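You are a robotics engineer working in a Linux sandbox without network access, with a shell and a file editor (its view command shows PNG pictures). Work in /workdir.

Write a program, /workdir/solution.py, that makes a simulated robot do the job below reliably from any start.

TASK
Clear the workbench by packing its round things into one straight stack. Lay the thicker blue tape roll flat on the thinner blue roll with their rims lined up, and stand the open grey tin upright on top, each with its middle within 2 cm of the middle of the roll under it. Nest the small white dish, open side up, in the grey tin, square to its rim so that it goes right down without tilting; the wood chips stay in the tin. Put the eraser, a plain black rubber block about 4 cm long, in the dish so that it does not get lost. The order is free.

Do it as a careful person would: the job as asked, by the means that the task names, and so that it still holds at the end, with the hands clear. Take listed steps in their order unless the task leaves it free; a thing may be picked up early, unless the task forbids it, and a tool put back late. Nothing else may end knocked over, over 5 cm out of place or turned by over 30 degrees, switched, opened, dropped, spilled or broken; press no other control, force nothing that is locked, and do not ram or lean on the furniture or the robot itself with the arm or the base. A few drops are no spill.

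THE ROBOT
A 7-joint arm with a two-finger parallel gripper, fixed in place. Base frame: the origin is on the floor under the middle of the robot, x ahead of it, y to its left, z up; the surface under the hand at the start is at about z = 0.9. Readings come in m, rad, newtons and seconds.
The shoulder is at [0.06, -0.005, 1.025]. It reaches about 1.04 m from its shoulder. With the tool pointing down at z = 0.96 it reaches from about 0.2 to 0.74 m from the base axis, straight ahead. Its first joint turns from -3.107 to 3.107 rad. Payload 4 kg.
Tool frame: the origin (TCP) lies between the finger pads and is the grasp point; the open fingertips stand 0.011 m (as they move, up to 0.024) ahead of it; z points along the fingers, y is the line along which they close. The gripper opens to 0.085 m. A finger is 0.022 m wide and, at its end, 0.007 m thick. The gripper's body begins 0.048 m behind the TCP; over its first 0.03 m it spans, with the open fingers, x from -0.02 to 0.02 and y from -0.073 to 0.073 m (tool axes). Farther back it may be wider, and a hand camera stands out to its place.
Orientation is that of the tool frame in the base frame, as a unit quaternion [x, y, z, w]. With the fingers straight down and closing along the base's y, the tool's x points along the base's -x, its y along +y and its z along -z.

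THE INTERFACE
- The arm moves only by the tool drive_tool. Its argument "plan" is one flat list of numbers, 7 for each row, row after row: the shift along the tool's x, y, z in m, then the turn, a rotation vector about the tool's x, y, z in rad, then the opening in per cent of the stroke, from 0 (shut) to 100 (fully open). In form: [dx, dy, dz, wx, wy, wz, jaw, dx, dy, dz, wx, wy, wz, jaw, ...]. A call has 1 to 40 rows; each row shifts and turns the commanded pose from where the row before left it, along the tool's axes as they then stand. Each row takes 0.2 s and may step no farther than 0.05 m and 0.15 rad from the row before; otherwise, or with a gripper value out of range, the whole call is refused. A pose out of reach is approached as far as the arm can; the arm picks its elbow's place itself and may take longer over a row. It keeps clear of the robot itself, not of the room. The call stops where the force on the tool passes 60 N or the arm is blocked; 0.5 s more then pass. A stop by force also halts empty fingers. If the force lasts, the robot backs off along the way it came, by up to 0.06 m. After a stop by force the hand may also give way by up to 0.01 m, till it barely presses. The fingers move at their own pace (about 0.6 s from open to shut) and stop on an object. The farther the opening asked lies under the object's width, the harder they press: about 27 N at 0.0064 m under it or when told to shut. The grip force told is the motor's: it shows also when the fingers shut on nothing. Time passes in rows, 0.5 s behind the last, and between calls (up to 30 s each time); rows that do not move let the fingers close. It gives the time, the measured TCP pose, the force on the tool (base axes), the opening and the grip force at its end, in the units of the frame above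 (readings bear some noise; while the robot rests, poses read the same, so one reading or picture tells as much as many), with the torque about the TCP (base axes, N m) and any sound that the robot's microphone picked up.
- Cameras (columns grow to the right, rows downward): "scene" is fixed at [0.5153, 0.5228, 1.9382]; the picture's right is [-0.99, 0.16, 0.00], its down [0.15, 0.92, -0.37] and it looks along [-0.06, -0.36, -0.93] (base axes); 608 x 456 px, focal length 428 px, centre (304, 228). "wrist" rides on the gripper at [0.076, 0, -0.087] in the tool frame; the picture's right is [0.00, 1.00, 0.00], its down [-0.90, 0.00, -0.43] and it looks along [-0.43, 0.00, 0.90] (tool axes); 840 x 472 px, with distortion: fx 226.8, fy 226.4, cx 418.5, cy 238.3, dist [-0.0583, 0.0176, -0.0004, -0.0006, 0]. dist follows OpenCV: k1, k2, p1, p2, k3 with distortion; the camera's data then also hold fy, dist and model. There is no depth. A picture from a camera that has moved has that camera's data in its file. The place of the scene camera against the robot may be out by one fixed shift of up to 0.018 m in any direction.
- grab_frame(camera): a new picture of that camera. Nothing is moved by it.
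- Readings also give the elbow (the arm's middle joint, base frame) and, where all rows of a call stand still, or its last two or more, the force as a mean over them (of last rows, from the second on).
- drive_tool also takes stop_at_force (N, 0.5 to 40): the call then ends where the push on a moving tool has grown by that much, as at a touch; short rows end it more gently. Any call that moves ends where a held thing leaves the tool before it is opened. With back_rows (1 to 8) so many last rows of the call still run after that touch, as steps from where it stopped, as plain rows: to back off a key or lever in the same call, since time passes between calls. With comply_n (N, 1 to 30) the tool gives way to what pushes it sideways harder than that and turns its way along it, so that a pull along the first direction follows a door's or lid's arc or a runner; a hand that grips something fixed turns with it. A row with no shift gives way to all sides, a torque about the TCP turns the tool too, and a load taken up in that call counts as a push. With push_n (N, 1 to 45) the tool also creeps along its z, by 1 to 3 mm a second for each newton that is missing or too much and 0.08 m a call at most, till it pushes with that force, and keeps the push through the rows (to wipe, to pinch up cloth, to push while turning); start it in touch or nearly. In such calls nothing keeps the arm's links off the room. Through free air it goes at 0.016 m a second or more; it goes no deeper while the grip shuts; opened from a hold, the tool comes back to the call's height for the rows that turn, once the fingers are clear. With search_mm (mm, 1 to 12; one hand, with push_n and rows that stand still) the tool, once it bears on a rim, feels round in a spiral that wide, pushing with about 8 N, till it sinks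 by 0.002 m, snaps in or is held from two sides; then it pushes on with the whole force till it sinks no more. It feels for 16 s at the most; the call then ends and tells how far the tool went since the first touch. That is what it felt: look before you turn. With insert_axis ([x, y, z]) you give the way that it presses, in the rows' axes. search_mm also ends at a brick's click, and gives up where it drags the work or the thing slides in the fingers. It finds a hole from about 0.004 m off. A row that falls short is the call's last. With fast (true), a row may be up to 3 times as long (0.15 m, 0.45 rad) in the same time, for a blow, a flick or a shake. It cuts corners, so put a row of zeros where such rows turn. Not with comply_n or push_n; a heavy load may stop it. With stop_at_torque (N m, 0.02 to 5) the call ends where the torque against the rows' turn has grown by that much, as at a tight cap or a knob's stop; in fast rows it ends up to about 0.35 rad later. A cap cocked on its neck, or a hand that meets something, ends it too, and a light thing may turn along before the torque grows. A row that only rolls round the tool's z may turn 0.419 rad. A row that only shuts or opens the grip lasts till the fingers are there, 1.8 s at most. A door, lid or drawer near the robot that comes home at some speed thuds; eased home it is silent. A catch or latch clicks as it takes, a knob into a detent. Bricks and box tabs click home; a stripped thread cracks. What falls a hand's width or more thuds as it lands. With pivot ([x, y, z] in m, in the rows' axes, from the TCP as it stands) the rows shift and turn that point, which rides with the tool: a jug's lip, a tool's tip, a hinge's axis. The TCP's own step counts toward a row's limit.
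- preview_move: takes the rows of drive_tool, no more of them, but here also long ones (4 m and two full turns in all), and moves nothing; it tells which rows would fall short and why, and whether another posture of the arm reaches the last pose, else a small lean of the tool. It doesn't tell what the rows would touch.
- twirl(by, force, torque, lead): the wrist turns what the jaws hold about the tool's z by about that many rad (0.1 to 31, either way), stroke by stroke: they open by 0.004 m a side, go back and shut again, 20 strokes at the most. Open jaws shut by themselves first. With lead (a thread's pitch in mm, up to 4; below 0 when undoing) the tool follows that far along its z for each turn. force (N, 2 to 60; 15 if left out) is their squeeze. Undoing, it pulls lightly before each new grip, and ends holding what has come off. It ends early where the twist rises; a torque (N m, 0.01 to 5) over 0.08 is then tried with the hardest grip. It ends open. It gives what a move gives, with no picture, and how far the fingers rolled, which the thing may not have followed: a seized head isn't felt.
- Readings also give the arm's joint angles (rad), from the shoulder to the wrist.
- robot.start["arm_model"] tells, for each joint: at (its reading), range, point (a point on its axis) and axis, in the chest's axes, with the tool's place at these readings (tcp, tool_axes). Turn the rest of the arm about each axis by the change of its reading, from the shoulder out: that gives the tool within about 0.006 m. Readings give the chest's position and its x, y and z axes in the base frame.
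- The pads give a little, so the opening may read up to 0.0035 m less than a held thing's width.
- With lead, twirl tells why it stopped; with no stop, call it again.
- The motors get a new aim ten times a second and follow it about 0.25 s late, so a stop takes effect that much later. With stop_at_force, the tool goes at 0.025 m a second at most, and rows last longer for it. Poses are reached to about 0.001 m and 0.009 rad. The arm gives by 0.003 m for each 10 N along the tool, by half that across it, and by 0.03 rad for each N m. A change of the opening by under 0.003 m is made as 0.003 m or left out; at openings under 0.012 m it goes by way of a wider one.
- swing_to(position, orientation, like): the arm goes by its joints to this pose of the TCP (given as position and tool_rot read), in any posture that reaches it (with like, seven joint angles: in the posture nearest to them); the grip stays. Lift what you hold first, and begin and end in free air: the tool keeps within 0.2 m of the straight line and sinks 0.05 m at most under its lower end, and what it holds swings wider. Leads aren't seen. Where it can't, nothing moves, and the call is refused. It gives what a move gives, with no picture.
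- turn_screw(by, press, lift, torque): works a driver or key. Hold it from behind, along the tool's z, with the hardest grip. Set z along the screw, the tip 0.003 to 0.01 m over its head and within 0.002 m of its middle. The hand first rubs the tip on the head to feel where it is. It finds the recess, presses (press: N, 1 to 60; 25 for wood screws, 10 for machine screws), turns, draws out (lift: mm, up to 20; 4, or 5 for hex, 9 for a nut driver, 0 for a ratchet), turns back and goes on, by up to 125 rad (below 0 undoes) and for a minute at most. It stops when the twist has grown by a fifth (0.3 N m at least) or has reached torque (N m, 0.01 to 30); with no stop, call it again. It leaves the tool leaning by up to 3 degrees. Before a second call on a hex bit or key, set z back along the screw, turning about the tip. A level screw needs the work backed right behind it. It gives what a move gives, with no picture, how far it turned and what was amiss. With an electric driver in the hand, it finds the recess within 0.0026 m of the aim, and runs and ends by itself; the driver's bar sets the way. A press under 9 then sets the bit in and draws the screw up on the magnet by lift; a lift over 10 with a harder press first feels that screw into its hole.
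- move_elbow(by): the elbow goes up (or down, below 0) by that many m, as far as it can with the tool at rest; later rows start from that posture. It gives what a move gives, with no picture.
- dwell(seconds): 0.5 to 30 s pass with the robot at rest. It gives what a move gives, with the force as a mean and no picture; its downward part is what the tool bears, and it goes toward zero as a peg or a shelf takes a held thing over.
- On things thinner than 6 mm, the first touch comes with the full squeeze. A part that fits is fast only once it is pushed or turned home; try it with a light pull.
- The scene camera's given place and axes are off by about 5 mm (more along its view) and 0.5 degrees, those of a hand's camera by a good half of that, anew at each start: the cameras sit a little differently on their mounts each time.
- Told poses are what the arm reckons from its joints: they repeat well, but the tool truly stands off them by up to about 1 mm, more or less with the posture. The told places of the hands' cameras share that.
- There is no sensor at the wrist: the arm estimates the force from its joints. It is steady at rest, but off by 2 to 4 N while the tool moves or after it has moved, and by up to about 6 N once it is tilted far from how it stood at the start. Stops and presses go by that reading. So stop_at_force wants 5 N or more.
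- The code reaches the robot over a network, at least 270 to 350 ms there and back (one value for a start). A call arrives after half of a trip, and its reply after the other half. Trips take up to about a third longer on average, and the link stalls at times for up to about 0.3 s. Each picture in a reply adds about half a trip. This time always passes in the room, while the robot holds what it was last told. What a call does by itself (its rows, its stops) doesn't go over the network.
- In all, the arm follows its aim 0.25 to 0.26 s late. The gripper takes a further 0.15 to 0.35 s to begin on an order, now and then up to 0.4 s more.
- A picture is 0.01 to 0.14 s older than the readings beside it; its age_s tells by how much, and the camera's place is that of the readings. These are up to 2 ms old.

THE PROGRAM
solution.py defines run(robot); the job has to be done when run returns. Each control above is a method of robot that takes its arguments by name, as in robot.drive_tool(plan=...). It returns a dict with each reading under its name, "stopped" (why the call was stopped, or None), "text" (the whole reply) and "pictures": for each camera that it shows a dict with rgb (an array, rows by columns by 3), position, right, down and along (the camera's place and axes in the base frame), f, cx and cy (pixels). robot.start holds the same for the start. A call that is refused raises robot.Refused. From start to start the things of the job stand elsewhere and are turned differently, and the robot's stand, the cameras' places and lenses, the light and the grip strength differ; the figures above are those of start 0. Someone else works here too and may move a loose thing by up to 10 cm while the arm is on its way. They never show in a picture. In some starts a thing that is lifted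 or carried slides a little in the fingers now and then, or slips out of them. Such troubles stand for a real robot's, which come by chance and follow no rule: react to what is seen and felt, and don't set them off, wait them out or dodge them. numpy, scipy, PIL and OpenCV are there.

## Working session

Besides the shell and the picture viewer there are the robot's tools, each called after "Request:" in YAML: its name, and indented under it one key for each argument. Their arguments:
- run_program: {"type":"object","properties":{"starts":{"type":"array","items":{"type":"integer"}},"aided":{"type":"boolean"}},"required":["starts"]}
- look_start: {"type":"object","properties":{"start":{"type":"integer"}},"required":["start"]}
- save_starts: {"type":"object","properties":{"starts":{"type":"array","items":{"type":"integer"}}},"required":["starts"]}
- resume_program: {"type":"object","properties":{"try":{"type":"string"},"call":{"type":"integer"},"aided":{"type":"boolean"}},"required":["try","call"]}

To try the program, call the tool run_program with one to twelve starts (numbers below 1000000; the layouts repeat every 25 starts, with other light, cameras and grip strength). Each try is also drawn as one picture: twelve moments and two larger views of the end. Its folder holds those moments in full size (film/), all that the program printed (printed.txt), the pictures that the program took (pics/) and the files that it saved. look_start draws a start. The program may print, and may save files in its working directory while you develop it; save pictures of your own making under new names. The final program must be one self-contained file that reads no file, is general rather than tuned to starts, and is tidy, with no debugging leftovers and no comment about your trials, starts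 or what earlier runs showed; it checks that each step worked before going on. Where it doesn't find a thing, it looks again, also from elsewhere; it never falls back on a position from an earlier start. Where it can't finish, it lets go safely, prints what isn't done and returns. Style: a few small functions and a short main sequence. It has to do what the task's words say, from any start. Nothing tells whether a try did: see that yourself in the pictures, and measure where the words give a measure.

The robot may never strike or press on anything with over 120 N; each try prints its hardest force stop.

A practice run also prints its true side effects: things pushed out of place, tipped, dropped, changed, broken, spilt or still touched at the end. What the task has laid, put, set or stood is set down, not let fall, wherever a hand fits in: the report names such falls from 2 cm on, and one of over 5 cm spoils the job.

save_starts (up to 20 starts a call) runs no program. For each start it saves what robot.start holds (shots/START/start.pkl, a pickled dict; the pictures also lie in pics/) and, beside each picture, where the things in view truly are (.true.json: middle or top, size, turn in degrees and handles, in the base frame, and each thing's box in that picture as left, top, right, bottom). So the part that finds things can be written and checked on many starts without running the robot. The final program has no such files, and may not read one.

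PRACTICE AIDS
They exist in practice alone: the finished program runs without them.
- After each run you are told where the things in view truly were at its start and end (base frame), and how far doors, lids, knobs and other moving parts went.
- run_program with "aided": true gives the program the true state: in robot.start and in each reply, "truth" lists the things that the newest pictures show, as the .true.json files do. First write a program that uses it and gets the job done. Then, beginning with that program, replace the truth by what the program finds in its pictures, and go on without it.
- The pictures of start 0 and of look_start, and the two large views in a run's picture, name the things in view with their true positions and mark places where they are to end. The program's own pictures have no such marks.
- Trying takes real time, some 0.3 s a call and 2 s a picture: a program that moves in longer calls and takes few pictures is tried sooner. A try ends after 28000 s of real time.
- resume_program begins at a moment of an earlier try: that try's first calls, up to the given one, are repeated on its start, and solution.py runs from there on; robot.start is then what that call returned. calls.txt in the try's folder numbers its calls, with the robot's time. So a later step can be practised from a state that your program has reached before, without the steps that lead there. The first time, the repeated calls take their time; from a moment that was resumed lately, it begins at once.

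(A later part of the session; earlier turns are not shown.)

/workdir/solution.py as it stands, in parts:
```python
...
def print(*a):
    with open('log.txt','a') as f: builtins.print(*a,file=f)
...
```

```bash
cd /workdir; for d in $(ls -d runs/007*); do echo $d; cut -c1-150 $d/log.txt | sed 's/rot \[[^]]*\]//' | grep -v "scrap tin.*tilt 0"; done
```

```text
runs/007_start0
 t 9.2 at [0.6198 0.0399 0.9704] err mm [-0.2 -0.1  0.4]  F [0.8, 0.6, 1.4] w 0.0853 g 0.1 None []
     white oil dish [0.62, 0.04, 0.918] tilt 0 yaw 40.0 [0.9, 0.937]
 t 10.7 at [0.6206 0.0401 0.9645] err mm [ 0.6  0.1 -0.5]  F [0.5, 0.5, 1.5] w 0.0853 g 0.1 None []
 t 12.4 at [0.6199 0.0395 0.9423] err mm [-0.1 -0.5  0.5]  F [1.7, -1.6, 1.0] w 0.0853 g 0.1 None []
shut t 13.8 at [0.6198 0.0396 0.9429] err mm [-0.1  0.1  0.6]  F [0.3, -1.2, 1.8] w 0.0737 g 27.2 None ['mean force']
     white oil dish [0.62, 0.039, 0.918] tilt 0 yaw 40.0 [0.9, 0.937]
 t 15.9 at [0.6196 0.0391 1.0128] err mm [-0.2 -0.5 -0.1]  F [1.0, 1.1, 0.1] w 0.0737 g 26.8 None []
     white oil dish [0.62, 0.039, 0.988] tilt 0 yaw 40.0 [0.97, 1.006]
 t 18.5 at [ 0.6639 -0.083   1.0118] err mm [-0.1  1.  -1. ]  F [-1.6, -0.4, -0.1] w 0.0737 g 26.3 None []
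     white oil dish [0.664, -0.084, 0.988] tilt 0 yaw 40.0 [0.969, 1.006]
 t 20.4 at [ 0.6638 -0.0836  0.9887] err mm [-0.1 -0.6 -0.1]  F [-1.1, -0.7, 0.5] w 0.0737 g 26.3 None []
 t 23.4 at [ 0.6642 -0.0831  0.9748] err mm [ 0.3 -0.1 11. ]  F [-0.8, 1.6, 1.4] w 0.0737 g 26.4 stopped in row 11: the forc
     white oil dish [0.665, -0.083, 0.951] tilt 0 yaw 40.0 [0.932, 0.969]
 t 25.3 at [ 0.6643 -0.0832  0.9748] err mm [ 0.1 -0.1  0. ]  F [0.4, 1.9, 0.3] w 0.0853 g 0.2 None ['mean force']
     white oil dish [0.664, -0.084, 0.942] tilt 2 yaw 40.0 [0.922, 0.962]
 t 26.7 at [ 0.6641 -0.0828  1.015 ] err mm [-0.2  0.4  0.2]  F [-0.7, -2.3, -0.1] w 0.0853 g 0.1 None []
     white oil dish [0.664, -0.084, 0.942] tilt 2 yaw 40.0 [0.922, 0.962]
 t 28.6 at [ 0.6637 -0.0836  1.0147] err mm [-0.3  0.4 -0.3]  F [-2.1, -1.0, 1.0] w 0.0 g 21.9 None []
 t 29.9 at [ 0.6641 -0.0841  0.9647] err mm [ 0.1 -0.1 -0.3]  F [-0.2, -2.5, 1.8] w 0.0 g 21.8 None []
push 8 t 34.8 at [ 0.664  -0.0845  0.9509] err mm [ 0.  -0.5 20.9]  F [0.6, -0.7, 2.5] w 0.0 g 21.5 stopped in row 21: the f
[-1.1, 0.5, 1.3]
     white oil dish [0.665, -0.084, 0.942] tilt 2 yaw 40.0 [0.922, 0.962]
 t 38.2 at [ 0.6639 -0.0839  0.9649] err mm [-0.1  0.1 -0.1]  F [0.7, -0.1, 0.5] w 0.0 g 21.3 None []
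     white oil dish [0.665, -0.084, 0.942] tilt 2 yaw 40.0 [0.922, 0.962]
push 15 t 44.5 at [ 0.664  -0.084   0.9503] err mm [ 0.   0.  20.3]  F [-1.6, -1.0, 2.0] w 0.0 g 21.8 stopped in row 25: the
[-1.3, -1.0, 2.0]
     white oil dish [0.665, -0.084, 0.941] tilt 3 yaw 40.0 [0.921, 0.962]
 t 47.8 at [ 0.6632 -0.0843  0.9652] err mm [-0.8 -0.3  0.2]  F [-1.7, 0.2, 1.5] w 0.0 g 22.0 None []
     white oil dish [0.665, -0.084, 0.941] tilt 3 yaw 40.0 [0.921, 0.962]
push 25 t 56.4 at [ 0.6644 -0.0847  0.9496] err mm [ 0.4 -0.7 19.6]  F [-1.8, -0.4, 3.4] w 0.0 g 16.7 stopped in row 36: the
[-1.5, -1.1, 3.8]
     white oil dish [0.666, -0.084, 0.94] tilt 3 yaw 40.0 [0.919, 0.961]
 t 59.8 at [ 0.6639 -0.0832  0.9638] err mm [-0.1  0.8 -1.2]  F [-1.2, 1.7, 1.4] w 0.0 g 22.0 None []
     white oil dish [0.666, -0.084, 0.94] tilt 3 yaw 40.0 [0.919, 0.961]
push 38 t 67.9 at [ 0.6638 -0.0835  0.9487] err mm [-0.2  0.5 18.7]  F [-8.8, 0.2, 26.1] w 0.0 g 16.5 None []
[-8.3, 0.2, 25.6]
     white oil dish [0.667, -0.084, 0.939] tilt 2 yaw 40.0 [0.919, 0.96]
 t 71.1 at [ 0.6642 -0.0835  0.9486] err mm [  0.2   0.5 -16.4]  F [-0.5, 0.8, 2.3] w 0.0 g 16.9 None []
     white oil dish [0.666, -0.084, 0.939] tilt 2 yaw 40.0 [0.919, 0.96]
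 t 72.8 at [ 0.6645 -0.0834  1.0268] err mm [ 0.3  0.1 -1.8]  F [-1.3, 0.2, 1.5] w 0.0 g 21.6 None []
     white oil dish [0.666, -0.084, 0.939] tilt 2 yaw 40.0 [0.919, 0.96]
runs/007_start8
 t 8.4 at [ 0.5028 -0.0166  0.9704] err mm [-0.2 -0.6  0.4]  F [-1.6, -2.7, 1.4] w 0.0852 g 0.1 None []
     white oil dish [0.584, -0.008, 0.918] tilt 0 yaw -93.0 [0.9, 0.937]
 t 10.4 at [ 0.5847 -0.0074  0.9638] err mm [ 0.7  0.6 -1.2]  F [-2.2, -1.7, 0.8] w 0.0852 g 0.1 None []
 t 12.1 at [ 0.5828 -0.0083  0.9417] err mm [-1.2 -0.3 -0.1]  F [-0.5, -1.0, 0.8] w 0.0852 g 0.0 None []
shut t 13.5 at [ 0.5833 -0.0082  0.9426] err mm [0.5 0.1 0.9]  F [-1.1, -0.3, 1.1] w 0.0737 g 44.3 None ['mean force']
     white oil dish [0.584, -0.008, 0.918] tilt 0 yaw -94.0 [0.9, 0.937]
 t 15.7 at [ 0.5831 -0.0087  1.0123] err mm [-0.2 -0.5 -0.3]  F [-0.5, -1.2, 0.0] w 0.0737 g 44.9 None []
     white oil dish [0.584, -0.008, 0.988] tilt 1 yaw -94.0 [0.969, 1.007]
 t 18.4 at [ 0.6534 -0.1018  1.0114] err mm [ 0.4  0.2 -0.9]  F [-1.7, -2.0, 0.6] w 0.0737 g 45.1 None []
     white oil dish [0.655, -0.101, 0.988] tilt 1 yaw -94.0 [0.969, 1.007]
 t 20.2 at [ 0.6518 -0.1025  0.9892] err mm [0.4 0.3 0.8]  F [-2.4, -1.7, 1.9] w 0.0737 g 44.9 None []
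 t 23.2 at [ 0.6517 -0.1031  0.9746] err mm [ 0.3 -0.3 11.2]  F [-1.4, -0.4, 2.2] w 0.0737 g 44.9 stopped in row 11: the for
     white oil dish [0.653, -0.103, 0.951] tilt 0 yaw -94.0 [0.932, 0.969]
 t 25.1 at [ 0.6517 -0.1031  0.9746] err mm [0. 0. 0.]  F [-1.1, -0.6, 1.8] w 0.0852 g 0.1 None ['mean force']
     white oil dish [0.653, -0.103, 0.942] tilt 1 yaw -97.0 [0.923, 0.961]
 t 26.6 at [ 0.6515 -0.103   1.0148] err mm [-0.2  0.1  0.2]  F [0.6, 0.8, 0.4] w 0.0852 g 0.0 None []
     white oil dish [0.653, -0.103, 0.942] tilt 1 yaw -97.0 [0.923, 0.961]
 t 28.6 at [ 0.6534 -0.1019  1.0142] err mm [ 0.4  0.1 -0.6]  F [-0.9, -0.2, 1.3] w 0.0 g 36.0 None []
 t 29.9 at [ 0.6524 -0.1014  0.9655] err mm [-0.6  0.6  0.5]  F [-0.7, -1.5, 1.2] w 0.0 g 36.6 None []
push 8 t 35.0 at [ 0.6531 -0.1018  0.9508] err mm [ 0.1  0.2 20.8]  F [-0.3, -2.1, 2.8] w 0.0 g 35.0 stopped in row 21: the for
[0.0, -2.3, 2.2]
     white oil dish [0.653, -0.103, 0.942] tilt 1 yaw -97.0 [0.923, 0.961]
 t 38.3 at [ 0.6525 -0.1029  0.9652] err mm [-0.5 -0.9  0.2]  F [-1.0, -1.9, 0.8] w 0.0 g 36.1 None []
     white oil dish [0.653, -0.103, 0.942] tilt 1 yaw -97.0 [0.923, 0.961]
push 15 t 44.8 at [ 0.6528 -0.1018  0.9505] err mm [-0.2  0.2 20.5]  F [-0.8, -0.3, 1.4] w 0.0 g 36.0 stopped in row 26: the
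[-0.7, -0.9, 0.7]
     white oil dish [0.654, -0.102, 0.941] tilt 1 yaw -97.0 [0.922, 0.961]
 t 48.0 at [ 0.6531 -0.1024  0.9652] err mm [ 0.1 -0.4  0.2]  F [-0.5, -0.2, -0.1] w 0.0 g 36.4 None []
     white oil dish [0.654, -0.102, 0.941] tilt 1 yaw -97.0 [0.922, 0.961]
push 25 t 56.0 at [ 0.6532 -0.1024  0.9499] err mm [ 0.2 -0.4 19.9]  F [-0.9, -0.8, 1.4] w 0.0 g 36.3 stopped in row 33: the
[-0.6, -1.7, 2.5]
     white oil dish [0.654, -0.103, 0.941] tilt 1 yaw -97.0 [0.921, 0.96]
 t 59.4 at [ 0.6524 -0.1019  0.9631] err mm [-0.6  0.1 -1.9]  F [0.5, -1.6, -0.2] w 0.0 g 36.3 None []
     white oil dish [0.654, -0.103, 0.941] tilt 1 yaw -97.0 [0.921, 0.96]
push 38 t 67.5 at [ 0.6531 -0.1022  0.9489] err mm [ 0.1 -0.2 18.9]  F [-8.9, -1.4, 27.0] w 0.0 g 35.1 None []
[-8.1, -1.7, 26.2]
     white oil dish [0.655, -0.103, 0.94] tilt 1 yaw -98.0 [0.92, 0.959]
 t 70.8 at [ 0.6537 -0.1019  0.9489] err mm [  0.7   0.1 -16.1]  F [-0.3, -3.2, 6.5] w 0.0 g 34.5 None []
     white oil dish [0.655, -0.103, 0.94] tilt 1 yaw -98.0 [0.92, 0.959]
 t 72.5 at [ 0.6532 -0.1021  1.0261] err mm [-0.5 -0.2 -2.8]  F [-0.4, -0.6, -1.0] w 0.0 g 35.7 None []
     white oil dish [0.654, -0.102, 0.94] tilt 1 yaw -98.0 [0.92, 0.959]
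```

```bash
cd /workdir; cat > aided.py <<'E'
import numpy as np, json, pickle
from scipy.spatial.transform import Rotation as Ro
np.set_printoptions(precision=4,suppress=True,linewidth=160)
def log(*a):
    with open('log.txt','a') as f: print(*a,file=f)
UP=np.array([0,0,1.]); SH=np.array([0.06,-0.005,1.025]); CAM=np.array([0.076,0,-0.087])
NAMES={'thick':'blue masking tape roll','thin':'masking tape','tin':'scrap tin','dish':'white oil dish','eraser':'black eraser'}
H={'thick':0.048,'thin':0.025,'tin':0.06,'dish':0.037,'eraser':0.012}
def hand(az, tilt, roll=0.0):
    return (Ro.from_euler('z', az) * Ro.from_euler('y', -tilt) * Ro.from_euler('x', np.pi) * Ro.from_euler('z', roll)).as_matrix()
def tip(w): return 0.011+np.sqrt(0.0571**2-(w/2-0.0055)**2)-0.0435
def azi(c): return np.arctan2(c[1],c[0]-0.06)
def lean(*pts,least=0.0):
    for t in np.arange(least,1.2,0.02):
        if all(np.linalg.norm(p-0.31*hand(azi(p),t)[:,2]-SH)<0.705 for p in pts): break
    return t
class Arm:
    def __init__(s, robot):
        s.r = robot; s.last=robot.start; s.sync(); s.jaw = 0.085; s.T={}; s.note(robot.start); s.pics=[]
    def sync(s):
        s.p=np.array(s.last['position']); s.R=Ro.from_quat(s.last['tool_rot']).as_matrix()
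    def note(s,r):
        for t in r['truth']:
            for k,n in NAMES.items():
                if t['name']==n:
                    c=np.array(t['centre'])
                    if k in s.T and k!=getattr(s,'held',None) and np.linalg.norm(c-s.T[k]['centre'])>0.004: log('  MOVED',k,s.T[k]['centre'],c,'tilt',t['tilt'],'dist tcp %.3f'%np.linalg.norm(s.T[k]['centre']-np.array(r['position'])))
                    s.T[k]=t
    def swing(s,p,R):
        s.last=s.r.swing_to(position=[float(x) for x in p], orientation=[float(x) for x in Ro.from_matrix(R).as_quat()]); s.p=np.array(p,float); s.R=R; s.note(s.last)
    def go(s, p=None, R=None, jaw=None, step=0.04, tag='', **kw):
        R = s.R if R is None else R
        p = s.p if p is None else np.array(p, float)
        if jaw is not None: s.jaw = jaw
        w = Ro.from_matrix(s.R.T @ R).as_rotvec()
        n = int(max(1, np.ceil(np.linalg.norm(p - s.p) / step), np.ceil(np.linalg.norm(w) / 0.14)))
        n=min(n,40)
        rows = []; Rk = s.R
        for k in range(n):
            rows += list(Rk.T @ (p - s.p) / n) + list(w / n) + [min(100,s.jaw/0.085*100)]
            Rk = Rk @ Ro.from_rotvec(w / n).as_matrix()
        r=s.last=s.r.drive_tool(plan=[float(x) for x in rows], **kw)
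        at=np.array(r['position']); Rm=Ro.from_quat(r['tool_rot']).as_matrix()
        log(tag,'t',r['time_s'],'at',at,'err',((at-p)*1000).round(1),Ro.from_matrix(R.T@Rm).as_rotvec().round(3),'F',r['contact_force'],'w',r['gripper_width'],'g',r['grasp_force'],'j',np.round(r['joint angles'],1),(r['stopped'] or '')[:70],[(k,r[k]) for k in r if k not in s.r.start and k[:6] not in('joints','mean f','stoppe')])
        s.p,s.R=p,R
        if np.linalg.norm(at-p)>0.002 or r['stopped']: s.p=at
        if Ro.from_matrix(R.T@Rm).magnitude()>0.025: s.R=Rm
        s.note(r)
        return r
    def pic(s,tag,cam='wrist'):
        r=s.r.grab_frame(camera=cam); s.note(r)
        with open('pics.jsonl','a') as f: f.write(json.dumps(dict(tag=tag,cam=cam,p=r['position'],q=r['tool_rot'],w=r['gripper_width'],t=r['time_s'],truth=s.T))+'\n')
    def top(s,k):
        t=s.T[k]; return np.array(t['centre'])+UP*H[k]/2
    def say(s,*ks):
        for k in ks: log('    ',k,s.T[k]['centre'],'tilt',s.T[k]['tilt'],'yaw',s.T[k]['yaw'])
    def travel(s,p,R,z=1.07):
        z=max(z,p[2])
        if np.linalg.norm((p-s.p)[:2])>0.1:
            if s.p[2]<z-0.005: s.go([s.p[0],s.p[1],z])
            s.go([p[0],p[1],z],R)
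        s.go(p,R)
def sight(a,k,R,tag=''):
    for i in range(4):
        c=a.top(k); p=c-R@CAM; p[2]=c[2]+0.03+tip(a.jaw)
        a.travel(p,R); a.pic('sight_'+k+tag)
        if np.linalg.norm(a.top(k)-c)<0.008: break
    return a.top(k)
def pick(a,k,p,R,shut):
    a.go([p[0],p[1],a.p[2]],R)
    a.pic('over_'+k)
    r=a.go(p,R,step=0.005,stop_at_force=7,tag='down')
    a.held=k
    a.go(jaw=shut,tag='shut'); a.say(k)
def carry(a,k,to,tilt,clear,low=0.012):
    off=a.top(k)-H[k]*UP-a.p
    z=max(clear,a.top(to)[2]+low+0.005)-off[2]
    a.go([a.p[0],a.p[1],z],step=0.02,tag='lift'); a.pic('held_'+k); a.say(k)
    for i in range(3):
        c=a.top(to); R=hand(azi(c),tilt); u=np.array([np.cos(azi(c)),np.sin(azi(c)),0])
        off=R@a.R.T@(a.top(k)-H[k]*UP-a.p)
        if np.linalg.norm(off)>0.1: log('LOST',k); return False
        p=c-off-0.11*u; p[2]=z
        a.go(p,R,step=0.03,tag='standoff'); a.pic('standoff_'+k); a.say(k)
        if np.linalg.norm(a.top(to)-c)<0.008: break
    off=a.top(k)-H[k]*UP-a.p
    if np.linalg.norm(off)>0.1: log('LOST',k); return False
    p=c-off
    a.go([p[0],p[1],z],R,step=0.02,tag='over')
    if z>p[2]+low+0.01: a.go(p+low*UP,R,step=0.02)
    a.pic('hover_'+k); a.pic('hover_'+k,'scene'); a.say(k,to)
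    return a.top(to)-(a.top(k)-H[k]*UP-a.p)
def release(a,k,to,jaw):
    a.say(k,to)
    a.go(jaw=jaw,tag='open'); a.go(a.p+0.06*UP,step=0.015); a.held=None; a.say(k,to)
def run(robot):
    a = Arm(robot)
    c=np.mean([a.top(k) for k in('tin','dish','thick')],0); az=azi(c)
    def at(az,r,z): return np.array([0.06+r*np.cos(az),r*np.sin(az),z])
    a.swing(at(az,0.42,1.15),hand(az,0.44)); a.pic('survey')
    for daz in(-0.45,0.75):
        a.go(at(az+daz,0.5,1.12),hand(az+daz,0.44)); a.pic('survey')
    a.pic('survey','scene')
    c=a.top('thick'); az=azi(c)
    for tilt,roll,h in((0.44,0,0.15),(0.2,1.4,0.15),(0.2,-1.4,0.15),(0.7,0,0.17),(0.1,0,0.14)):
        R=hand(az,tilt,roll); p=c+h*UP-R@CAM
        a.travel(p,R); a.pic('calib')
    # eraser
    e=a.top('eraser'); az=azi(e); R=hand(az,0.44)
    a.travel(e+0.22*UP-R@CAM,R); a.pic('far_eraser')
    e=a.top('eraser'); yaw=np.radians(a.T['eraser']['yaw']); t=lean(e+0.06*UP)
    roll=(az-yaw+np.pi/2+0.5)%np.pi-np.pi/2-0.5
    if roll<-1.0: roll+=np.pi
    R=hand(az,t,roll); a.jaw=0.036
    e=sight(a,'eraser',R)
    pick(a,'eraser',e-0.009*UP-R[:,2]*tip(0.02),R,0.012)
    p=carry(a,'eraser','dish',lean(a.top('dish')+0.08*UP),1.015)
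    if p is False: return
    a.go(p-0.029*UP,step=0.003,stop_at_force=6,tag='set'); release(a,'eraser','dish',0.027)
    # dish
    t=lean(a.top('tin')+0.06*UP,a.top('dish')+0.06*UP); R=hand(azi(a.top('dish')),t); a.jaw=0.085
    d=sight(a,'dish',R)
    pick(a,'dish',d-0.001*UP-R[:,2]*(tip(0.073)-0.011),R,0.06)
    p=carry(a,'dish','tin',t,0.975,0.006)
    if p is False: return
    a.go(p-0.04*UP,step=0.003,stop_at_force=6,tag='set'); release(a,'dish','tin',0.085)
    sight(a,'tin',hand(azi(a.top('tin')),max(t,0.44)),'_nested')
    # roll
    c=a.top('thin'); t=lean(c+0.13*UP,least=0.1); 
    sight(a,'thin',hand(azi(c),max(t,0.44)))
    R=hand(azi(a.top('thick')),t); a.jaw=0.045
    d=sight(a,'thick',R)
    pick(a,'thick',d+0.043*R[:,1]-0.015*UP-R[:,2]*(tip(0.02)-0.015/np.cos(t)),R,0.0)
    p=carry(a,'thick','thin',t,0.975)
    if p is False: return
    a.go(p-0.01*UP,step=0.003,stop_at_force=6,tag='set'); release(a,'thick','thin',0.045)
    sight(a,'thick',hand(azi(c),max(t,0.44)),'_stacked')
    # tin
    t=lean(a.top('thick')+0.11*UP,a.top('tin')+0.1*UP); R=hand(azi(a.top('tin')),t); a.jaw=0.085
    d=sight(a,'tin',R,'_full')
    pick(a,'tin',d-0.012*UP,R,0.06)
    p=carry(a,'tin','thick',t,0.975)
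    if p is False: return
    a.go(p-0.01*UP,step=0.003,stop_at_force=6,tag='set'); release(a,'tin','thick',0.085)
    sight(a,'tin',hand(azi(c),max(t+0.1,0.44)),'_stacked')
    R=hand(azi(c),0.9); a.go(a.p-0.12*R[:,2]*[1,1,0],R); a.pic('side')
    a.say('thin','thick','tin','dish','eraser')
E
cp aided.py solution.py
```

```text
(no output)
```

Request:
run_program:
  starts: [0,24]
  aided: true

```text
start 0: the program crashed; ended at 9 s after 2 calls; force stops 0; side effects: none; picture: runs/008_start0/film.png
truly, at the start (base frame, m): blue masking tape roll middle [0.48, 0.37, 0.971], turned -45.0 degrees; masking tape middle [0.699, 0.198, 0.912], turned 42.0 degrees; scrap tin middle [0.664, -0.084, 0.93], turned -63.0 degrees; white oil dish middle [0.62, 0.04, 0.918], turned 40.0 degrees; black eraser middle [0.303, 0.592, 0.914], turned -39.0 degrees; fret spacing card middle [0.425, 0.21, 0.902], turned -107.0 degrees; blue pencil middle [0.381, 0.32, 0.906], turned -117.0 degrees; mahogany offcut middle [0.228, 0.281, 0.933], turned -90.0 degrees; wooden handscrew clamp middle [0.438, 0.387, 0.925], turned -108.0 degrees; inner handscrew handle middle [0.38, 0.39, 0.927], turned to -0.0 degrees (shut 0.0, open 360.0); outer handscrew handle middle [0.553, 0.333, 0.926], turned to -0.0 degrees (shut 0.0, open 360.0); handscrew jaw middle [0.49, 0.386, 0.925], turned to -0.0 degrees (shut -12.0, open 38.0); spiral notepad middle [0.336, 0.428, 0.905], turned -111.0 degrees; loose ebony fretboard middle [0.268, 0.483, 0.912], turned -132.0 degrees; wood chip middle [0.648, -0.092, 0.908], turned -63.0 degrees; wood chip middle [0.664, -0.084, 0.908], turned -59.0 degrees
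truly, at the end (base frame, m): blue masking tape roll middle [0.48, 0.37, 0.971], turned -45.0 degrees; masking tape middle [0.699, 0.198, 0.912], turned 42.0 degrees; scrap tin middle [0.664, -0.084, 0.93], turned -63.0 degrees; white oil dish middle [0.62, 0.04, 0.918], turned 40.0 degrees; black eraser middle [0.303, 0.592, 0.914], turned -39.0 degrees; fret spacing card middle [0.425, 0.21, 0.902], turned -107.0 degrees; outer handscrew handle middle [0.553, 0.333, 0.926], turned to -0.0 degrees (shut 0.0, open 360.0); wood chip middle [0.648, -0.092, 0.908], turned -63.0 degrees; wood chip middle [0.664, -0.084, 0.908], turned -59.0 degrees; blue pencil middle [0.381, 0.32, 0.906], turned -117.0 degrees; wood chip middle [0.68, -0.076, 0.908], turned -55.0 degrees; wooden handscrew clamp middle [0.438, 0.387, 0.925], turned -108.0 degrees; handscrew jaw middle [0.49, 0.386, 0.925], turned to -0.0 degrees (shut -12.0, open 38.0); mahogany offcut middle [0.228, 0.281, 0.933], turned -90.0 degrees; inner handscrew handle middle [0.38, 0.39, 0.927], turned to -0.0 degrees (shut 0.0, open 360.0); spiral notepad middle [0.336, 0.428, 0.905], turned -111.0 degrees
truly, parts that move: inner handscrew handle turns from 0 (shut) to 360 (open) degrees: -0 at the start, -0 to -0 on the way, -0 at the end; outer handscrew handle turns from 0 (shut) to 360 (open) degrees: -0 at the start, -0 to -0 on the way, -0 at the end; handscrew jaw turns from -12 (shut) to 38 (open) degrees: -0 at the start, -0 to -0 on the way, -0 at the end
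Traceback (most recent call last):
  File "solution.py", line 100, in run
    a.swing(at(az,0.42,1.15),hand(az,0.44)); a.pic('survey')
                                             ~~~~~^^^^^^^^^^
  File "solution.py", line 52, in pic
    with open('pics.jsonl','a') as f: f.write(json.dumps(dict(tag=tag,cam=cam,p=r['position'],q=r['tool_rot'],w=r['gripper_width'],t=r['time_s'],truth=s.T))+'\n')
                                                                                ~^^^^^^^^^^^^
KeyError: 'position'

start 24: the program crashed; ended at 9 s after 2 calls; force stops 0; side effects: none; picture: runs/008_start24/film.png
truly, at the start (base frame, m): blue masking tape roll middle [0.516, 0.405, 0.971], turned -45.0 degrees; masking tape middle [0.831, 0.273, 0.912], turned -123.0 degrees; scrap tin middle [0.729, -0.135, 0.93], turned -43.0 degrees; white oil dish middle [0.589, 0.073, 0.918], turned 68.0 degrees; black eraser middle [0.338, 0.627, 0.914], turned -39.0 degrees; fret spacing card middle [0.46, 0.246, 0.902], turned -107.0 degrees; mahogany offcut middle [0.263, 0.317, 0.933], turned -90.0 degrees; blue pencil middle [0.416, 0.356, 0.906], turned -117.0 degrees; blue bar clamp middle [0.495, -0.014, 0.734], turned -45.0 degrees
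truly, at the end (base frame, m): blue masking tape roll middle [0.516, 0.405, 0.971], turned -45.0 degrees; masking tape middle [0.831, 0.273, 0.912], turned -123.0 degrees; scrap tin middle [0.729, -0.135, 0.93], turned -43.0 degrees; white oil dish middle [0.589, 0.073, 0.918], turned 68.0 degrees; black eraser middle [0.338, 0.627, 0.914], turned -39.0 degrees; fret spacing card middle [0.46, 0.246, 0.902], turned -107.0 degrees; blue pencil middle [0.416, 0.356, 0.906], turned -117.0 degrees; mahogany offcut middle [0.263, 0.317, 0.933], turned -90.0 degrees; outer handscrew handle middle [0.588, 0.369, 0.926], turned to -0.0 degrees (shut 0.0, open 360.0); wooden handscrew clamp middle [0.473, 0.422, 0.925], turned -108.0 degrees; handscrew jaw middle [0.525, 0.421, 0.925], turned to -0.0 degrees (shut -12.0, open 38.0); inner handscrew handle middle [0.416, 0.425, 0.927], turned to -0.0 degrees (shut 0.0, open 360.0); wood chip middle [0.717, -0.148, 0.908], turned -43.0 degrees; wood chip middle [0.729, -0.135, 0.908], turned -39.0 degrees; wood chip middle [0.741, -0.122, 0.908], turned -35.0 degrees
truly, parts that move: outer handscrew handle turns from 0 (shut) to 360 (open) degrees: -0 at the start, -0 to -0 on the way, -0 at the end; handscrew jaw turns from -12 (shut) to 38 (open) degrees: -0 at the start, -0 to -0 on the way, -0 at the end; inner handscrew handle turns from 0 (shut) to 360 (open) degrees: -0 at the start, -0 to -0 on the way, -0 at the end
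Traceback (most recent call last):
  File "solution.py", line 100, in run
    a.swing(at(az,0.42,1.15),hand(az,0.44)); a.pic('survey')
                                             ~~~~~^^^^^^^^^^
  File "solution.py", line 52, in pic
    with open('pics.jsonl','a') as f: f.write(json.dumps(dict(tag=tag,cam=cam,p=r['position'],q=r['tool_rot'],w=r['gripper_width'],t=r['time_s'],truth=s.T))+'\n')
                                                                                ~^^^^^^^^^^^^
KeyError: 'position'
```

```bash
cd /workdir; for d in runs/008_start24; do echo $d; cut -c1-230 $d/log.txt | sed 's/  */ /g' | tail -n +14 | grep -v "^ t .*\[\]$" ; done
```

```text
runs/008_start24cut: runs/008_start24/log.txt: No such file or directory
```

```bash
cd /workdir; sed -i "s/r=s.r.grab_frame(camera=cam); s.note(r)/g=s.r.grab_frame(camera=cam); r=dict(s.last,truth=g['truth']); s.note(r); pickle.dump({k:v for k,v in g.items() if k!='pictures'},open('g.pkl','wb'))/" aided.py; cp aided.py solution.py
```

```text
(no output)
```

Request:
run_program:
  starts: [24]
  aided: true

```text
start 24: the program ran to its end; ended at 170 s after 106 calls; force stops 0; side effects: none; picture: runs/009_start24/film.png
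truly, at the start (base frame, m): blue masking tape roll middle [0.516, 0.405, 0.971], turned -45.0 degrees; masking tape middle [0.831, 0.273, 0.912], turned -123.0 degrees; scrap tin middle [0.729, -0.135, 0.93], turned -43.0 degrees; white oil dish middle [0.589, 0.073, 0.918], turned 68.0 degrees; black eraser middle [0.338, 0.627, 0.914], turned -39.0 degrees; fret spacing card middle [0.46, 0.246, 0.902], turned -107.0 degrees; mahogany offcut middle [0.263, 0.317, 0.933], turned -90.0 degrees; blue pencil middle [0.416, 0.356, 0.906], turned -117.0 degrees; blue bar clamp middle [0.495, -0.014, 0.734], turned -45.0 degrees
truly, at the end (base frame, m): blue masking tape roll middle [0.826, 0.282, 0.949], turned -75.0 degrees; masking tape middle [0.832, 0.273, 0.912], turned -124.0 degrees; scrap tin middle [0.825, 0.282, 1.003], turned -12.0 degrees; white oil dish middle [0.825, 0.282, 1.019], turned 76.0 degrees; black eraser middle [0.826, 0.282, 1.01], turned 14.0 degrees; outer handscrew handle middle [0.588, 0.369, 0.926], turned to 0.0 degrees (shut 0.0, open 360.0); handscrew jaw middle [0.525, 0.421, 0.925], turned to 0.0 degrees (shut -12.0, open 38.0); fret spacing card middle [0.46, 0.246, 0.902], turned -107.0 degrees; wooden handscrew clamp middle [0.473, 0.422, 0.925], turned -108.0 degrees; blue pencil middle [0.416, 0.356, 0.906], turned -117.0 degrees; inner handscrew handle middle [0.416, 0.425, 0.927], turned to -0.0 degrees (shut 0.0, open 360.0)
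truly, parts that move: outer handscrew handle turns from 0 (shut) to 360 (open) degrees: -0 at the start, -0 to -0 on the way, 0 at the end; handscrew jaw turns from -12 (shut) to 38 (open) degrees: -0 at the start, -0 to -0 on the way, 0 at the end; inner handscrew handle turns from 0 (shut) to 360 (open) degrees: -0 at the start, -0 to -0 on the way, -0 at the end; blue bar clamp handle turns from 0 (shut) to 360 (open) degrees: -0 at the start, -0 to -0 on the way, -0 at the end; blue bar clamp jaw slides from 0 (shut) to 420 (open) mm: 0 at the start, 0 to 0 on the way, 0 at the end
```

```bash
cd /workdir; for d in runs/009_start24; do echo $d; cut -c1-230 $d/log.txt | sed 's/  */ /g' | tail -n +14 | grep -v "^ t .*\[\]$" ; done
```

```text
runs/009_start24
down t 53.5 at [0.336 0.6251 0.9345] err [-0.8 0.8 -0.7] [-0.003 0.002 -0.003] F [0.0, -2.7, 0.9] w 0.0364 g 0.1 j [ 1.2 0.9 0. 0.8 -0. 1.3 -1.8] []
shut t 55.6 at [0.336 0.6251 0.9349] err [-0.8 0.8 -0.3] [-0.003 0.002 -0.003] F [-0.5, -2.2, 1.3] w 0.0192 g 32.2 j [ 1.2 0.9 0. 0.8 -0. 1.3 -1.8] []
 eraser [0.338, 0.627, 0.915] tilt 1 yaw -39.0
lift t 57.6 at [0.3365 0.625 1.0406] err [-0.3 0.7 -0.6] [-0.003 0.002 -0.003] F [-1.2, -2.3, -0.3] w 0.0192 g 32.3 j [ 1.2 1. 0. 0.4 -0. 1.7 -1.8] []
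 eraser [0.338, 0.627, 1.02] tilt 1 yaw -39.0
standoff t 62.9 at [0.4808 0.0592 1.0412] err [ 0.9 0.9 -0. ] [ 0.002 0.002 -0.001] F [0.3, -1.3, 0.5] w 0.0185 g 25.6 j [ 0.1 0.3 0. 1.5 -0. 1.3 0. ] []
 eraser [0.481, 0.059, 1.019] tilt 2 yaw 8.0
over t 65.5 at [0.5883 0.0735 1.0411] err [ 0.4 1.2 -0.1] [-0. 0.002 -0.001] F [-0.3, -1.2, 0.1] w 0.0185 g 25.5 j [ 0.1 0.6 0. 1.1 -0. 1.5 0. ] []
 eraser [0.589, 0.074, 0.955] tilt 2 yaw 8.0
 dish [0.589, 0.073, 0.918] tilt 0 yaw 68.0
set t 71.7 at [0.5888 0.0725 0.9345] err [ 0.9 1.2 -0.7] [-0. 0.002 -0.001] F [0.0, -2.2, -2.0] w 0.0185 g 25.0 j [ 0.1 0.6 0. 1.4 -0. 1.2 0. ] []
 eraser [0.59, 0.072, 0.912] tilt 2 yaw 8.0
 dish [0.589, 0.073, 0.918] tilt 0 yaw 68.0
open t 73.2 at [0.5887 0.0724 0.9345] err [ 0.8 1.1 -0.7] [-0. 0.002 -0.001] F [0.1, -2.1, -2.0] w 0.0276 g 0.0 j [ 0.1 0.6 0. 1.4 -0. 1.2 0. ] []
 eraser [0.59, 0.072, 0.91] tilt 0 yaw 8.0
 dish [0.589, 0.073, 0.918] tilt 0 yaw 68.0
down t 82.0 at [0.5884 0.0741 0.9406] err [0.1 1.2 0.7] [0.003 0.001 0.001] F [0.9, 0.1, 0.5] w 0.0851 g 0.1 j [ 0.1 0.5 -0. 1.5 -0. 0.9 0. ] []
shut t 83.4 at [0.5888 0.0741 0.9413] err [0.5 1.2 1.4] [0.003 0.003 0.001] F [0.0, -0.1, 3.2] w 0.0735 g 42.5 j [ 0.1 0.5 -0. 1.5 -0. 0.9 0. ] []
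 dish [0.589, 0.074, 0.918] tilt 0 yaw 69.0
lift t 85.2 at [0.5886 0.0739 1.0159] err [0.3 1. 0.5] [0.003 0.003 0.001] F [1.2, -0.2, -2.5] w 0.0735 g 41.8 j [ 0.1 0.4 -0. 1.4 -0. 1.1 0. ] []
 MOVED eraser [0.59, 0.074, 0.91] [0.59 0.073 0.985] tilt 0 dist tcp 0.106
 dish [0.589, 0.074, 0.993] tilt 0 yaw 69.0
standoff t 87.9 at [ 0.6201 -0.1137 1.0157] err [-0. 0.3 0.3] [ 0.002 -0.001 0.002] F [0.0, -1.7, -1.1] w 0.0735 g 41.7 j [-0.1 0.5 0.1 1.2 -0.1 1.2 0.1] []
 MOVED eraser [0.59, 0.073, 0.984] [ 0.621 -0.114 0.984] tilt 0 dist tcp 0.192
 dish [0.621, -0.114, 0.993] tilt 0 yaw 49.0
over t 90.4 at [ 0.7286 -0.1342 1.0151] err [ 0.5 0.8 -0.3] [-0. -0.001 -0. ] F [0.3, 0.6, 0.1] w 0.0731 g 41.4 j [-0.2 0.9 0.1 0.6 -0.1 1.5 0. ] []
 MOVED eraser [0.621, -0.114, 0.984] [ 0.729 -0.136 0.984] tilt 0 dist tcp 0.114
 dish [0.728, -0.134, 0.993] tilt 0 yaw 46.0
 tin [0.729, -0.135, 0.93] tilt 0 yaw -43.0
set t 95.5 at [ 0.7291 -0.1339 0.9772] err [-0. 2.1 16.3] [-0. 0.001 -0. ] F [-0.4, -0.4, 1.1] w 0.0731 g 41.4 j [-0.2 0.9 0.1 0.8 -0.1 1.4 0. ] stopped in row 17: the force on the tool changed by as much as was ask 
 MOVED eraser [0.729, -0.135, 0.984] [ 0.729 -0.135 0.946] tilt 0 dist tcp 0.007
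 dish [0.729, -0.134, 0.954] tilt 0 yaw 46.0
 tin [0.729, -0.135, 0.93] tilt 0 yaw -43.0
open t 96.9 at [ 0.7291 -0.1339 0.9772] err [0. 0. 0.] [-0. 0.001 -0. ] F [0.1, -0.5, 0.5] w 0.0847 g 0.0 j [-0.2 0.9 0.1 0.8 -0.1 1.4 0. ] []
 MOVED eraser [0.729, -0.135, 0.946] [ 0.729 -0.135 0.937] tilt 1 dist tcp 0.031
 dish [0.729, -0.134, 0.945] tilt 1 yaw 44.0
 tin [0.729, -0.134, 0.93] tilt 0 yaw -44.0
down t 120.0 at [0.5416 0.3704 0.9836] err [-0.3 -0.1 -1.6] [-0.002 -0.004 -0.004] F [-1.6, -2.4, 2.0] w 0.0448 g 0.0 j [ 0.5 0.4 -0.2 1.7 0.1 0.4 0. ] []
shut t 121.9 at [0.542 0.3707 0.9848] err [ 0.1 0.2 -0.4] [-0.002 -0.008 0.002] F [-0.9, 0.7, 3.7] w 0.0189 g 42.2 j [ 0.5 0.4 -0.2 1.7 0.1 0.4 0. ] []
 thick [0.515, 0.403, 0.971] tilt 1 yaw -43.0
lift t 123.3 at [0.5421 0.3698 1.0116] err [ 0.2 -0.7 -1.6] [ 0.001 -0.002 0.001] F [-0.5, -0.8, -1.8] w 0.0189 g 42.0 j [ 0.5 0.4 -0.2 1.7 0. 0.5 0.1] []
 thick [0.515, 0.402, 0.998] tilt 1 yaw -43.0
standoff t 126.4 at [0.7407 0.1972 1.011 ] err [ 0.3 0.2 -2.2] [-0.001 0.001 -0.005] F [-0.5, -1.2, -2.2] w 0.0161 g 42.2 j [ 0.2 0.6 -0.1 1.3 -0. 0.6 0.1] []
 thick [0.735, 0.241, 0.992] tilt 18 yaw -72.0
over t 128.9 at [0.8366 0.2294 1.0137] err [-0.1 0.2 0.5] [ 0.001 -0. -0.002] F [0.4, -2.2, -1.4] w 0.0161 g 41.7 j [ 0.3 0.9 -0. 0.8 -0. 0.9 0.1] []
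 thick [0.831, 0.273, 0.964] tilt 18 yaw -72.0
 thin [0.831, 0.273, 0.912] tilt 0 yaw -123.0
set t 132.7 at [0.8366 0.228 0.9816] err [-0.4 -0.7 24.6] [ 0.01 -0.005 0.003] F [0.1, -1.3, 1.4] w 0.0161 g 41.5 j [ 0.2 0.9 -0.1 0.8 -0. 0.8 0.1] stopped in row 4: the force on the tool changed by as much as was aske []
 thick [0.831, 0.272, 0.964] tilt 18 yaw -72.0
 thin [0.831, 0.273, 0.912] tilt 0 yaw -123.0
open t 134.1 at [0.8363 0.2294 0.9813] err [-0.3 1.4 -0.3] [ 0.003 -0. -0.004] F [1.0, -1.2, 1.2] w 0.0451 g 0.1 j [ 0.3 0.9 -0. 0.9 -0. 0.8 0.1] []
 thick [0.826, 0.282, 0.949] tilt 0 yaw -75.0
 thin [0.832, 0.273, 0.912] tilt 0 yaw -124.0
down t 148.5 at [ 0.7296 -0.1334 0.948 ] err [ 0.6 0.6 -0. ] [-0.003 -0.004 0.002] F [0.6, -1.0, 0.9] w 0.0851 g 0.1 j [-0.2 0.6 0.1 1.6 -0.1 0.3 0.1] []
shut t 150.7 at [ 0.7291 -0.1327 0.9485] err [0.1 1.3 0.5] [-0.002 -0.002 -0. ] F [0.7, -3.4, 3.1] w 0.0788 g 41.5 j [-0.2 0.6 0.1 1.6 -0.1 0.3 0.1] []
 tin [0.729, -0.133, 0.93] tilt 0 yaw -44.0
lift t 152.5 at [ 0.7291 -0.1327 1.0377] err [ 0.1 1.3 -0.3] [-0.003 -0.004 0.002] F [-0.3, -0.2, -1.7] w 0.0788 g 41.5 j [-0.1 0.5 0.1 1.4 -0.1 0.6 0.1] []
 MOVED dish [0.729, -0.133, 0.945] [ 0.729 -0.133 1.035] tilt 1 dist tcp 0.093
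 MOVED eraser [0.729, -0.133, 0.937] [ 0.729 -0.133 1.026] tilt 1 dist tcp 0.101
 tin [0.729, -0.133, 1.019] tilt 0 yaw -44.0
standoff t 156.5 at [0.723 0.2452 1.0366] err [-0.3 2.1 -1.4] [ 0.004 -0.003 -0.004] F [-0.2, -1.1, -1.0] w 0.0788 g 41.4 j [ 0.3 0.6 -0.1 1.3 0. 0.6 -0. ] []
 MOVED dish [0.729, -0.132, 1.034] [0.723 0.245 1.034] tilt 1 dist tcp 0.377
 MOVED eraser [0.729, -0.133, 1.026] [0.723 0.245 1.025] tilt 1 dist tcp 0.378
 tin [0.723, 0.245, 1.018] tilt 0 yaw -12.0
over t 159.2 at [0.826 0.2825 1.0381] err [0. 0.3 0.1] [ 0.002 0.001 -0.002] F [0.3, -1.6, -1.3] w 0.0788 g 41.9 j [ 0.3 0.9 -0. 0.8 0. 0.9 -0. ] []
 MOVED dish [0.723, 0.245, 1.034] [0.826 0.283 1.035] tilt 1 dist tcp 0.110
 MOVED eraser [0.724, 0.245, 1.025] [0.826 0.282 1.026] tilt 1 dist tcp 0.109
 tin [0.826, 0.282, 1.019] tilt 0 yaw -12.0
 thick [0.826, 0.282, 0.949] tilt 0 yaw -75.0
set t 162.6 at [0.8257 0.2825 1.0216] err [-0.3 0.3 9.6] [ 0.002 0.001 -0.002] F [0.1, -2.0, 1.3] w 0.0788 g 42.3 j [ 0.3 0.9 -0. 0.8 0. 0.8 -0. ] stopped in row 8: the force on the tool changed by as much as was aske []
 MOVED dish [0.826, 0.282, 1.034] [0.826 0.282 1.018] tilt 1 dist tcp 0.012
 MOVED eraser [0.826, 0.282, 1.026] [0.826 0.282 1.01 ] tilt 1 dist tcp 0.004
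 tin [0.826, 0.282, 1.003] tilt 0 yaw -12.0
 thick [0.826, 0.282, 0.949] tilt 0 yaw -75.0
open t 164.1 at [0.8257 0.2825 1.0216] err [0. 0. 0.] [ 0.002 0.001 -0.002] F [0.3, -2.1, 0.8] w 0.0851 g 0.1 j [ 0.3 0.9 -0. 0.8 0. 0.8 -0. ] []
 tin [0.825, 0.282, 1.003] tilt 0 yaw -12.0
 thick [0.826, 0.282, 0.949] tilt 0 yaw -75.0
 thin [0.832, 0.273, 0.912] tilt 0 yaw -124.0
 thick [0.826, 0.282, 0.949] tilt 0 yaw -75.0
 tin [0.825, 0.282, 1.003] tilt 0 yaw -12.0
 dish [0.825, 0.282, 1.019] tilt 1 yaw 76.0
 eraser [0.826, 0.282, 1.01] tilt 1 yaw 14.0
```

View /workdir/runs/009_start24/film.png

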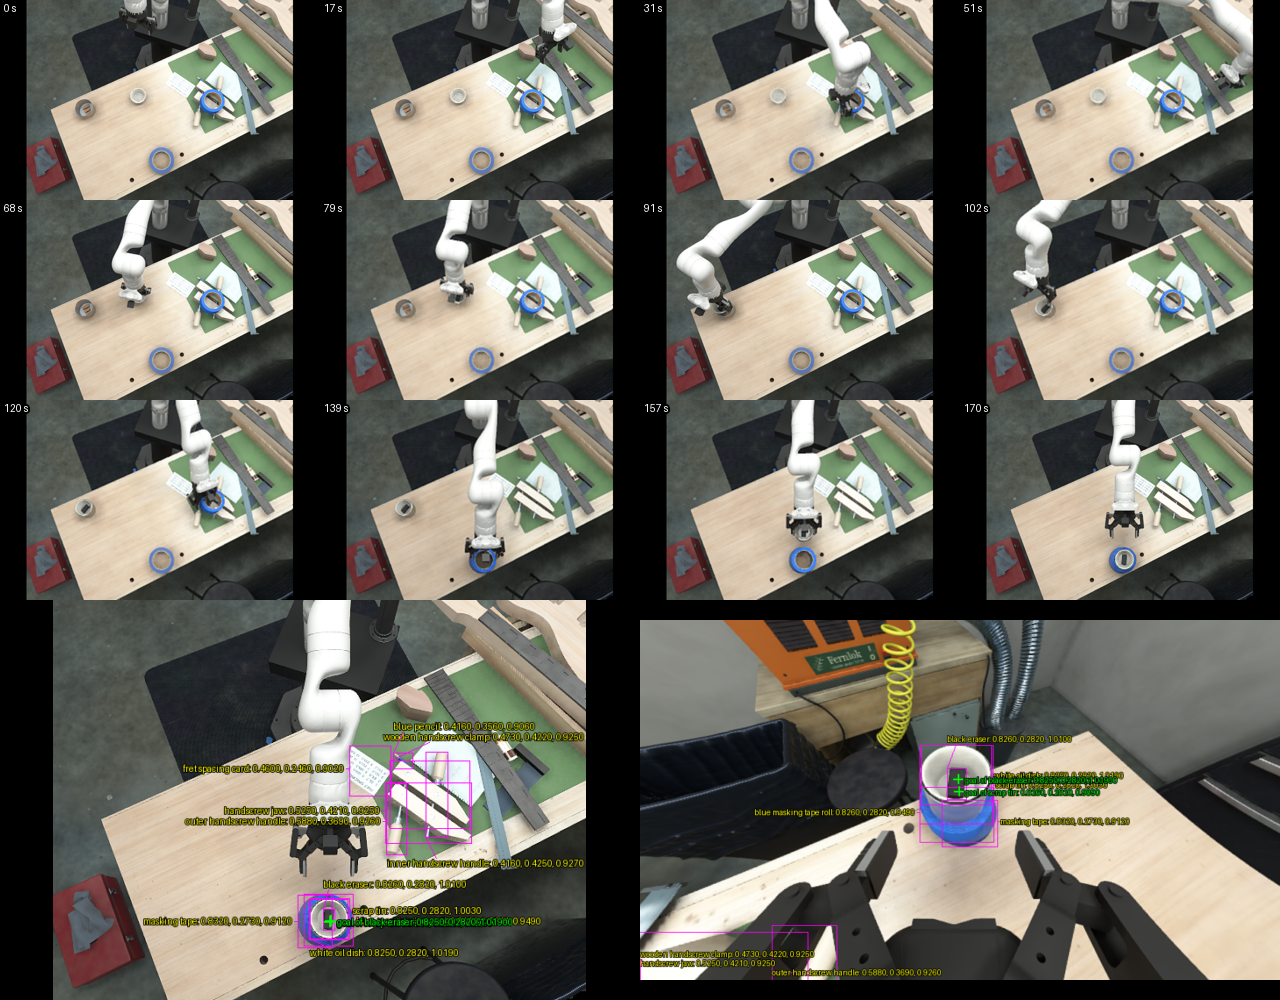

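```bash
cd /workdir; python3 - <<'E'
s=open('aided.py').read()
s=s.replace("t=lean(c+0.13*UP,least=0.1)","t=lean(c+0.06*UP,least=0.0)").replace("<0.705","<0.715")
s=s.replace("d+0.043*R[:,1]-0.015*UP-R[:,2]*(tip(0.02)-0.015/np.cos(t))","d+0.043*R[:,1]-0.009*UP-R[:,2]*(tip(0.02)-0.009/np.cos(t))")
s=s.replace("t=lean(a.top('thick')+0.11*UP,a.top('tin')+0.1*UP)","t=lean(a.top('thick')+0.07*UP,a.top('tin')+0.08*UP)")
s=s.replace("if k in s.T and k!=getattr(s,'held',None) and","if k in s.T and k!=getattr(s,'held',None) and (getattr(s,'held',None),k) not in (('dish','eraser'),('tin','eraser'),('tin','dish')) and")
s=s.replace("def carry(a,k,to,tilt,clear,low=0.012):","def carry(a,k,to,tilt,clear,low=0.012):\n    log('    CARRY',k,'tool tilt %.0f'%np.degrees(tilt))")
s=s.replace("log('LOST',k); return False","log('LOST',k); a.go(a.p+0.1*UP); a.pic('lost'); a.pic('lost','scene'); return False")
open('aided.py','w').write(s)
E
cp aided.py solution.py
cat > summ.sh <<'E'
for d in "$@"; do echo "== $d"; grep -E "CARRY|MOVED|LOST|^     |reach|stopped in row.*(blocked|60|left|leav)|^down.*stopped|sound|heard" $d/log.txt | sed 's/  */ /g' | awk '/CARRY/{printf "\n%s:",$0; k=$2; next} /MOVED|LOST|^[a-z]| t [0-9]/{printf "\n  !! %s\n",substr($0,1,260); next} {if($1==k) printf " %s/%s",$6,$8; last[$1]=$0} END{print ""; for(x in last) printf "%s;",last[x]; print ""}'; done
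E
```

```text
(no output)
```

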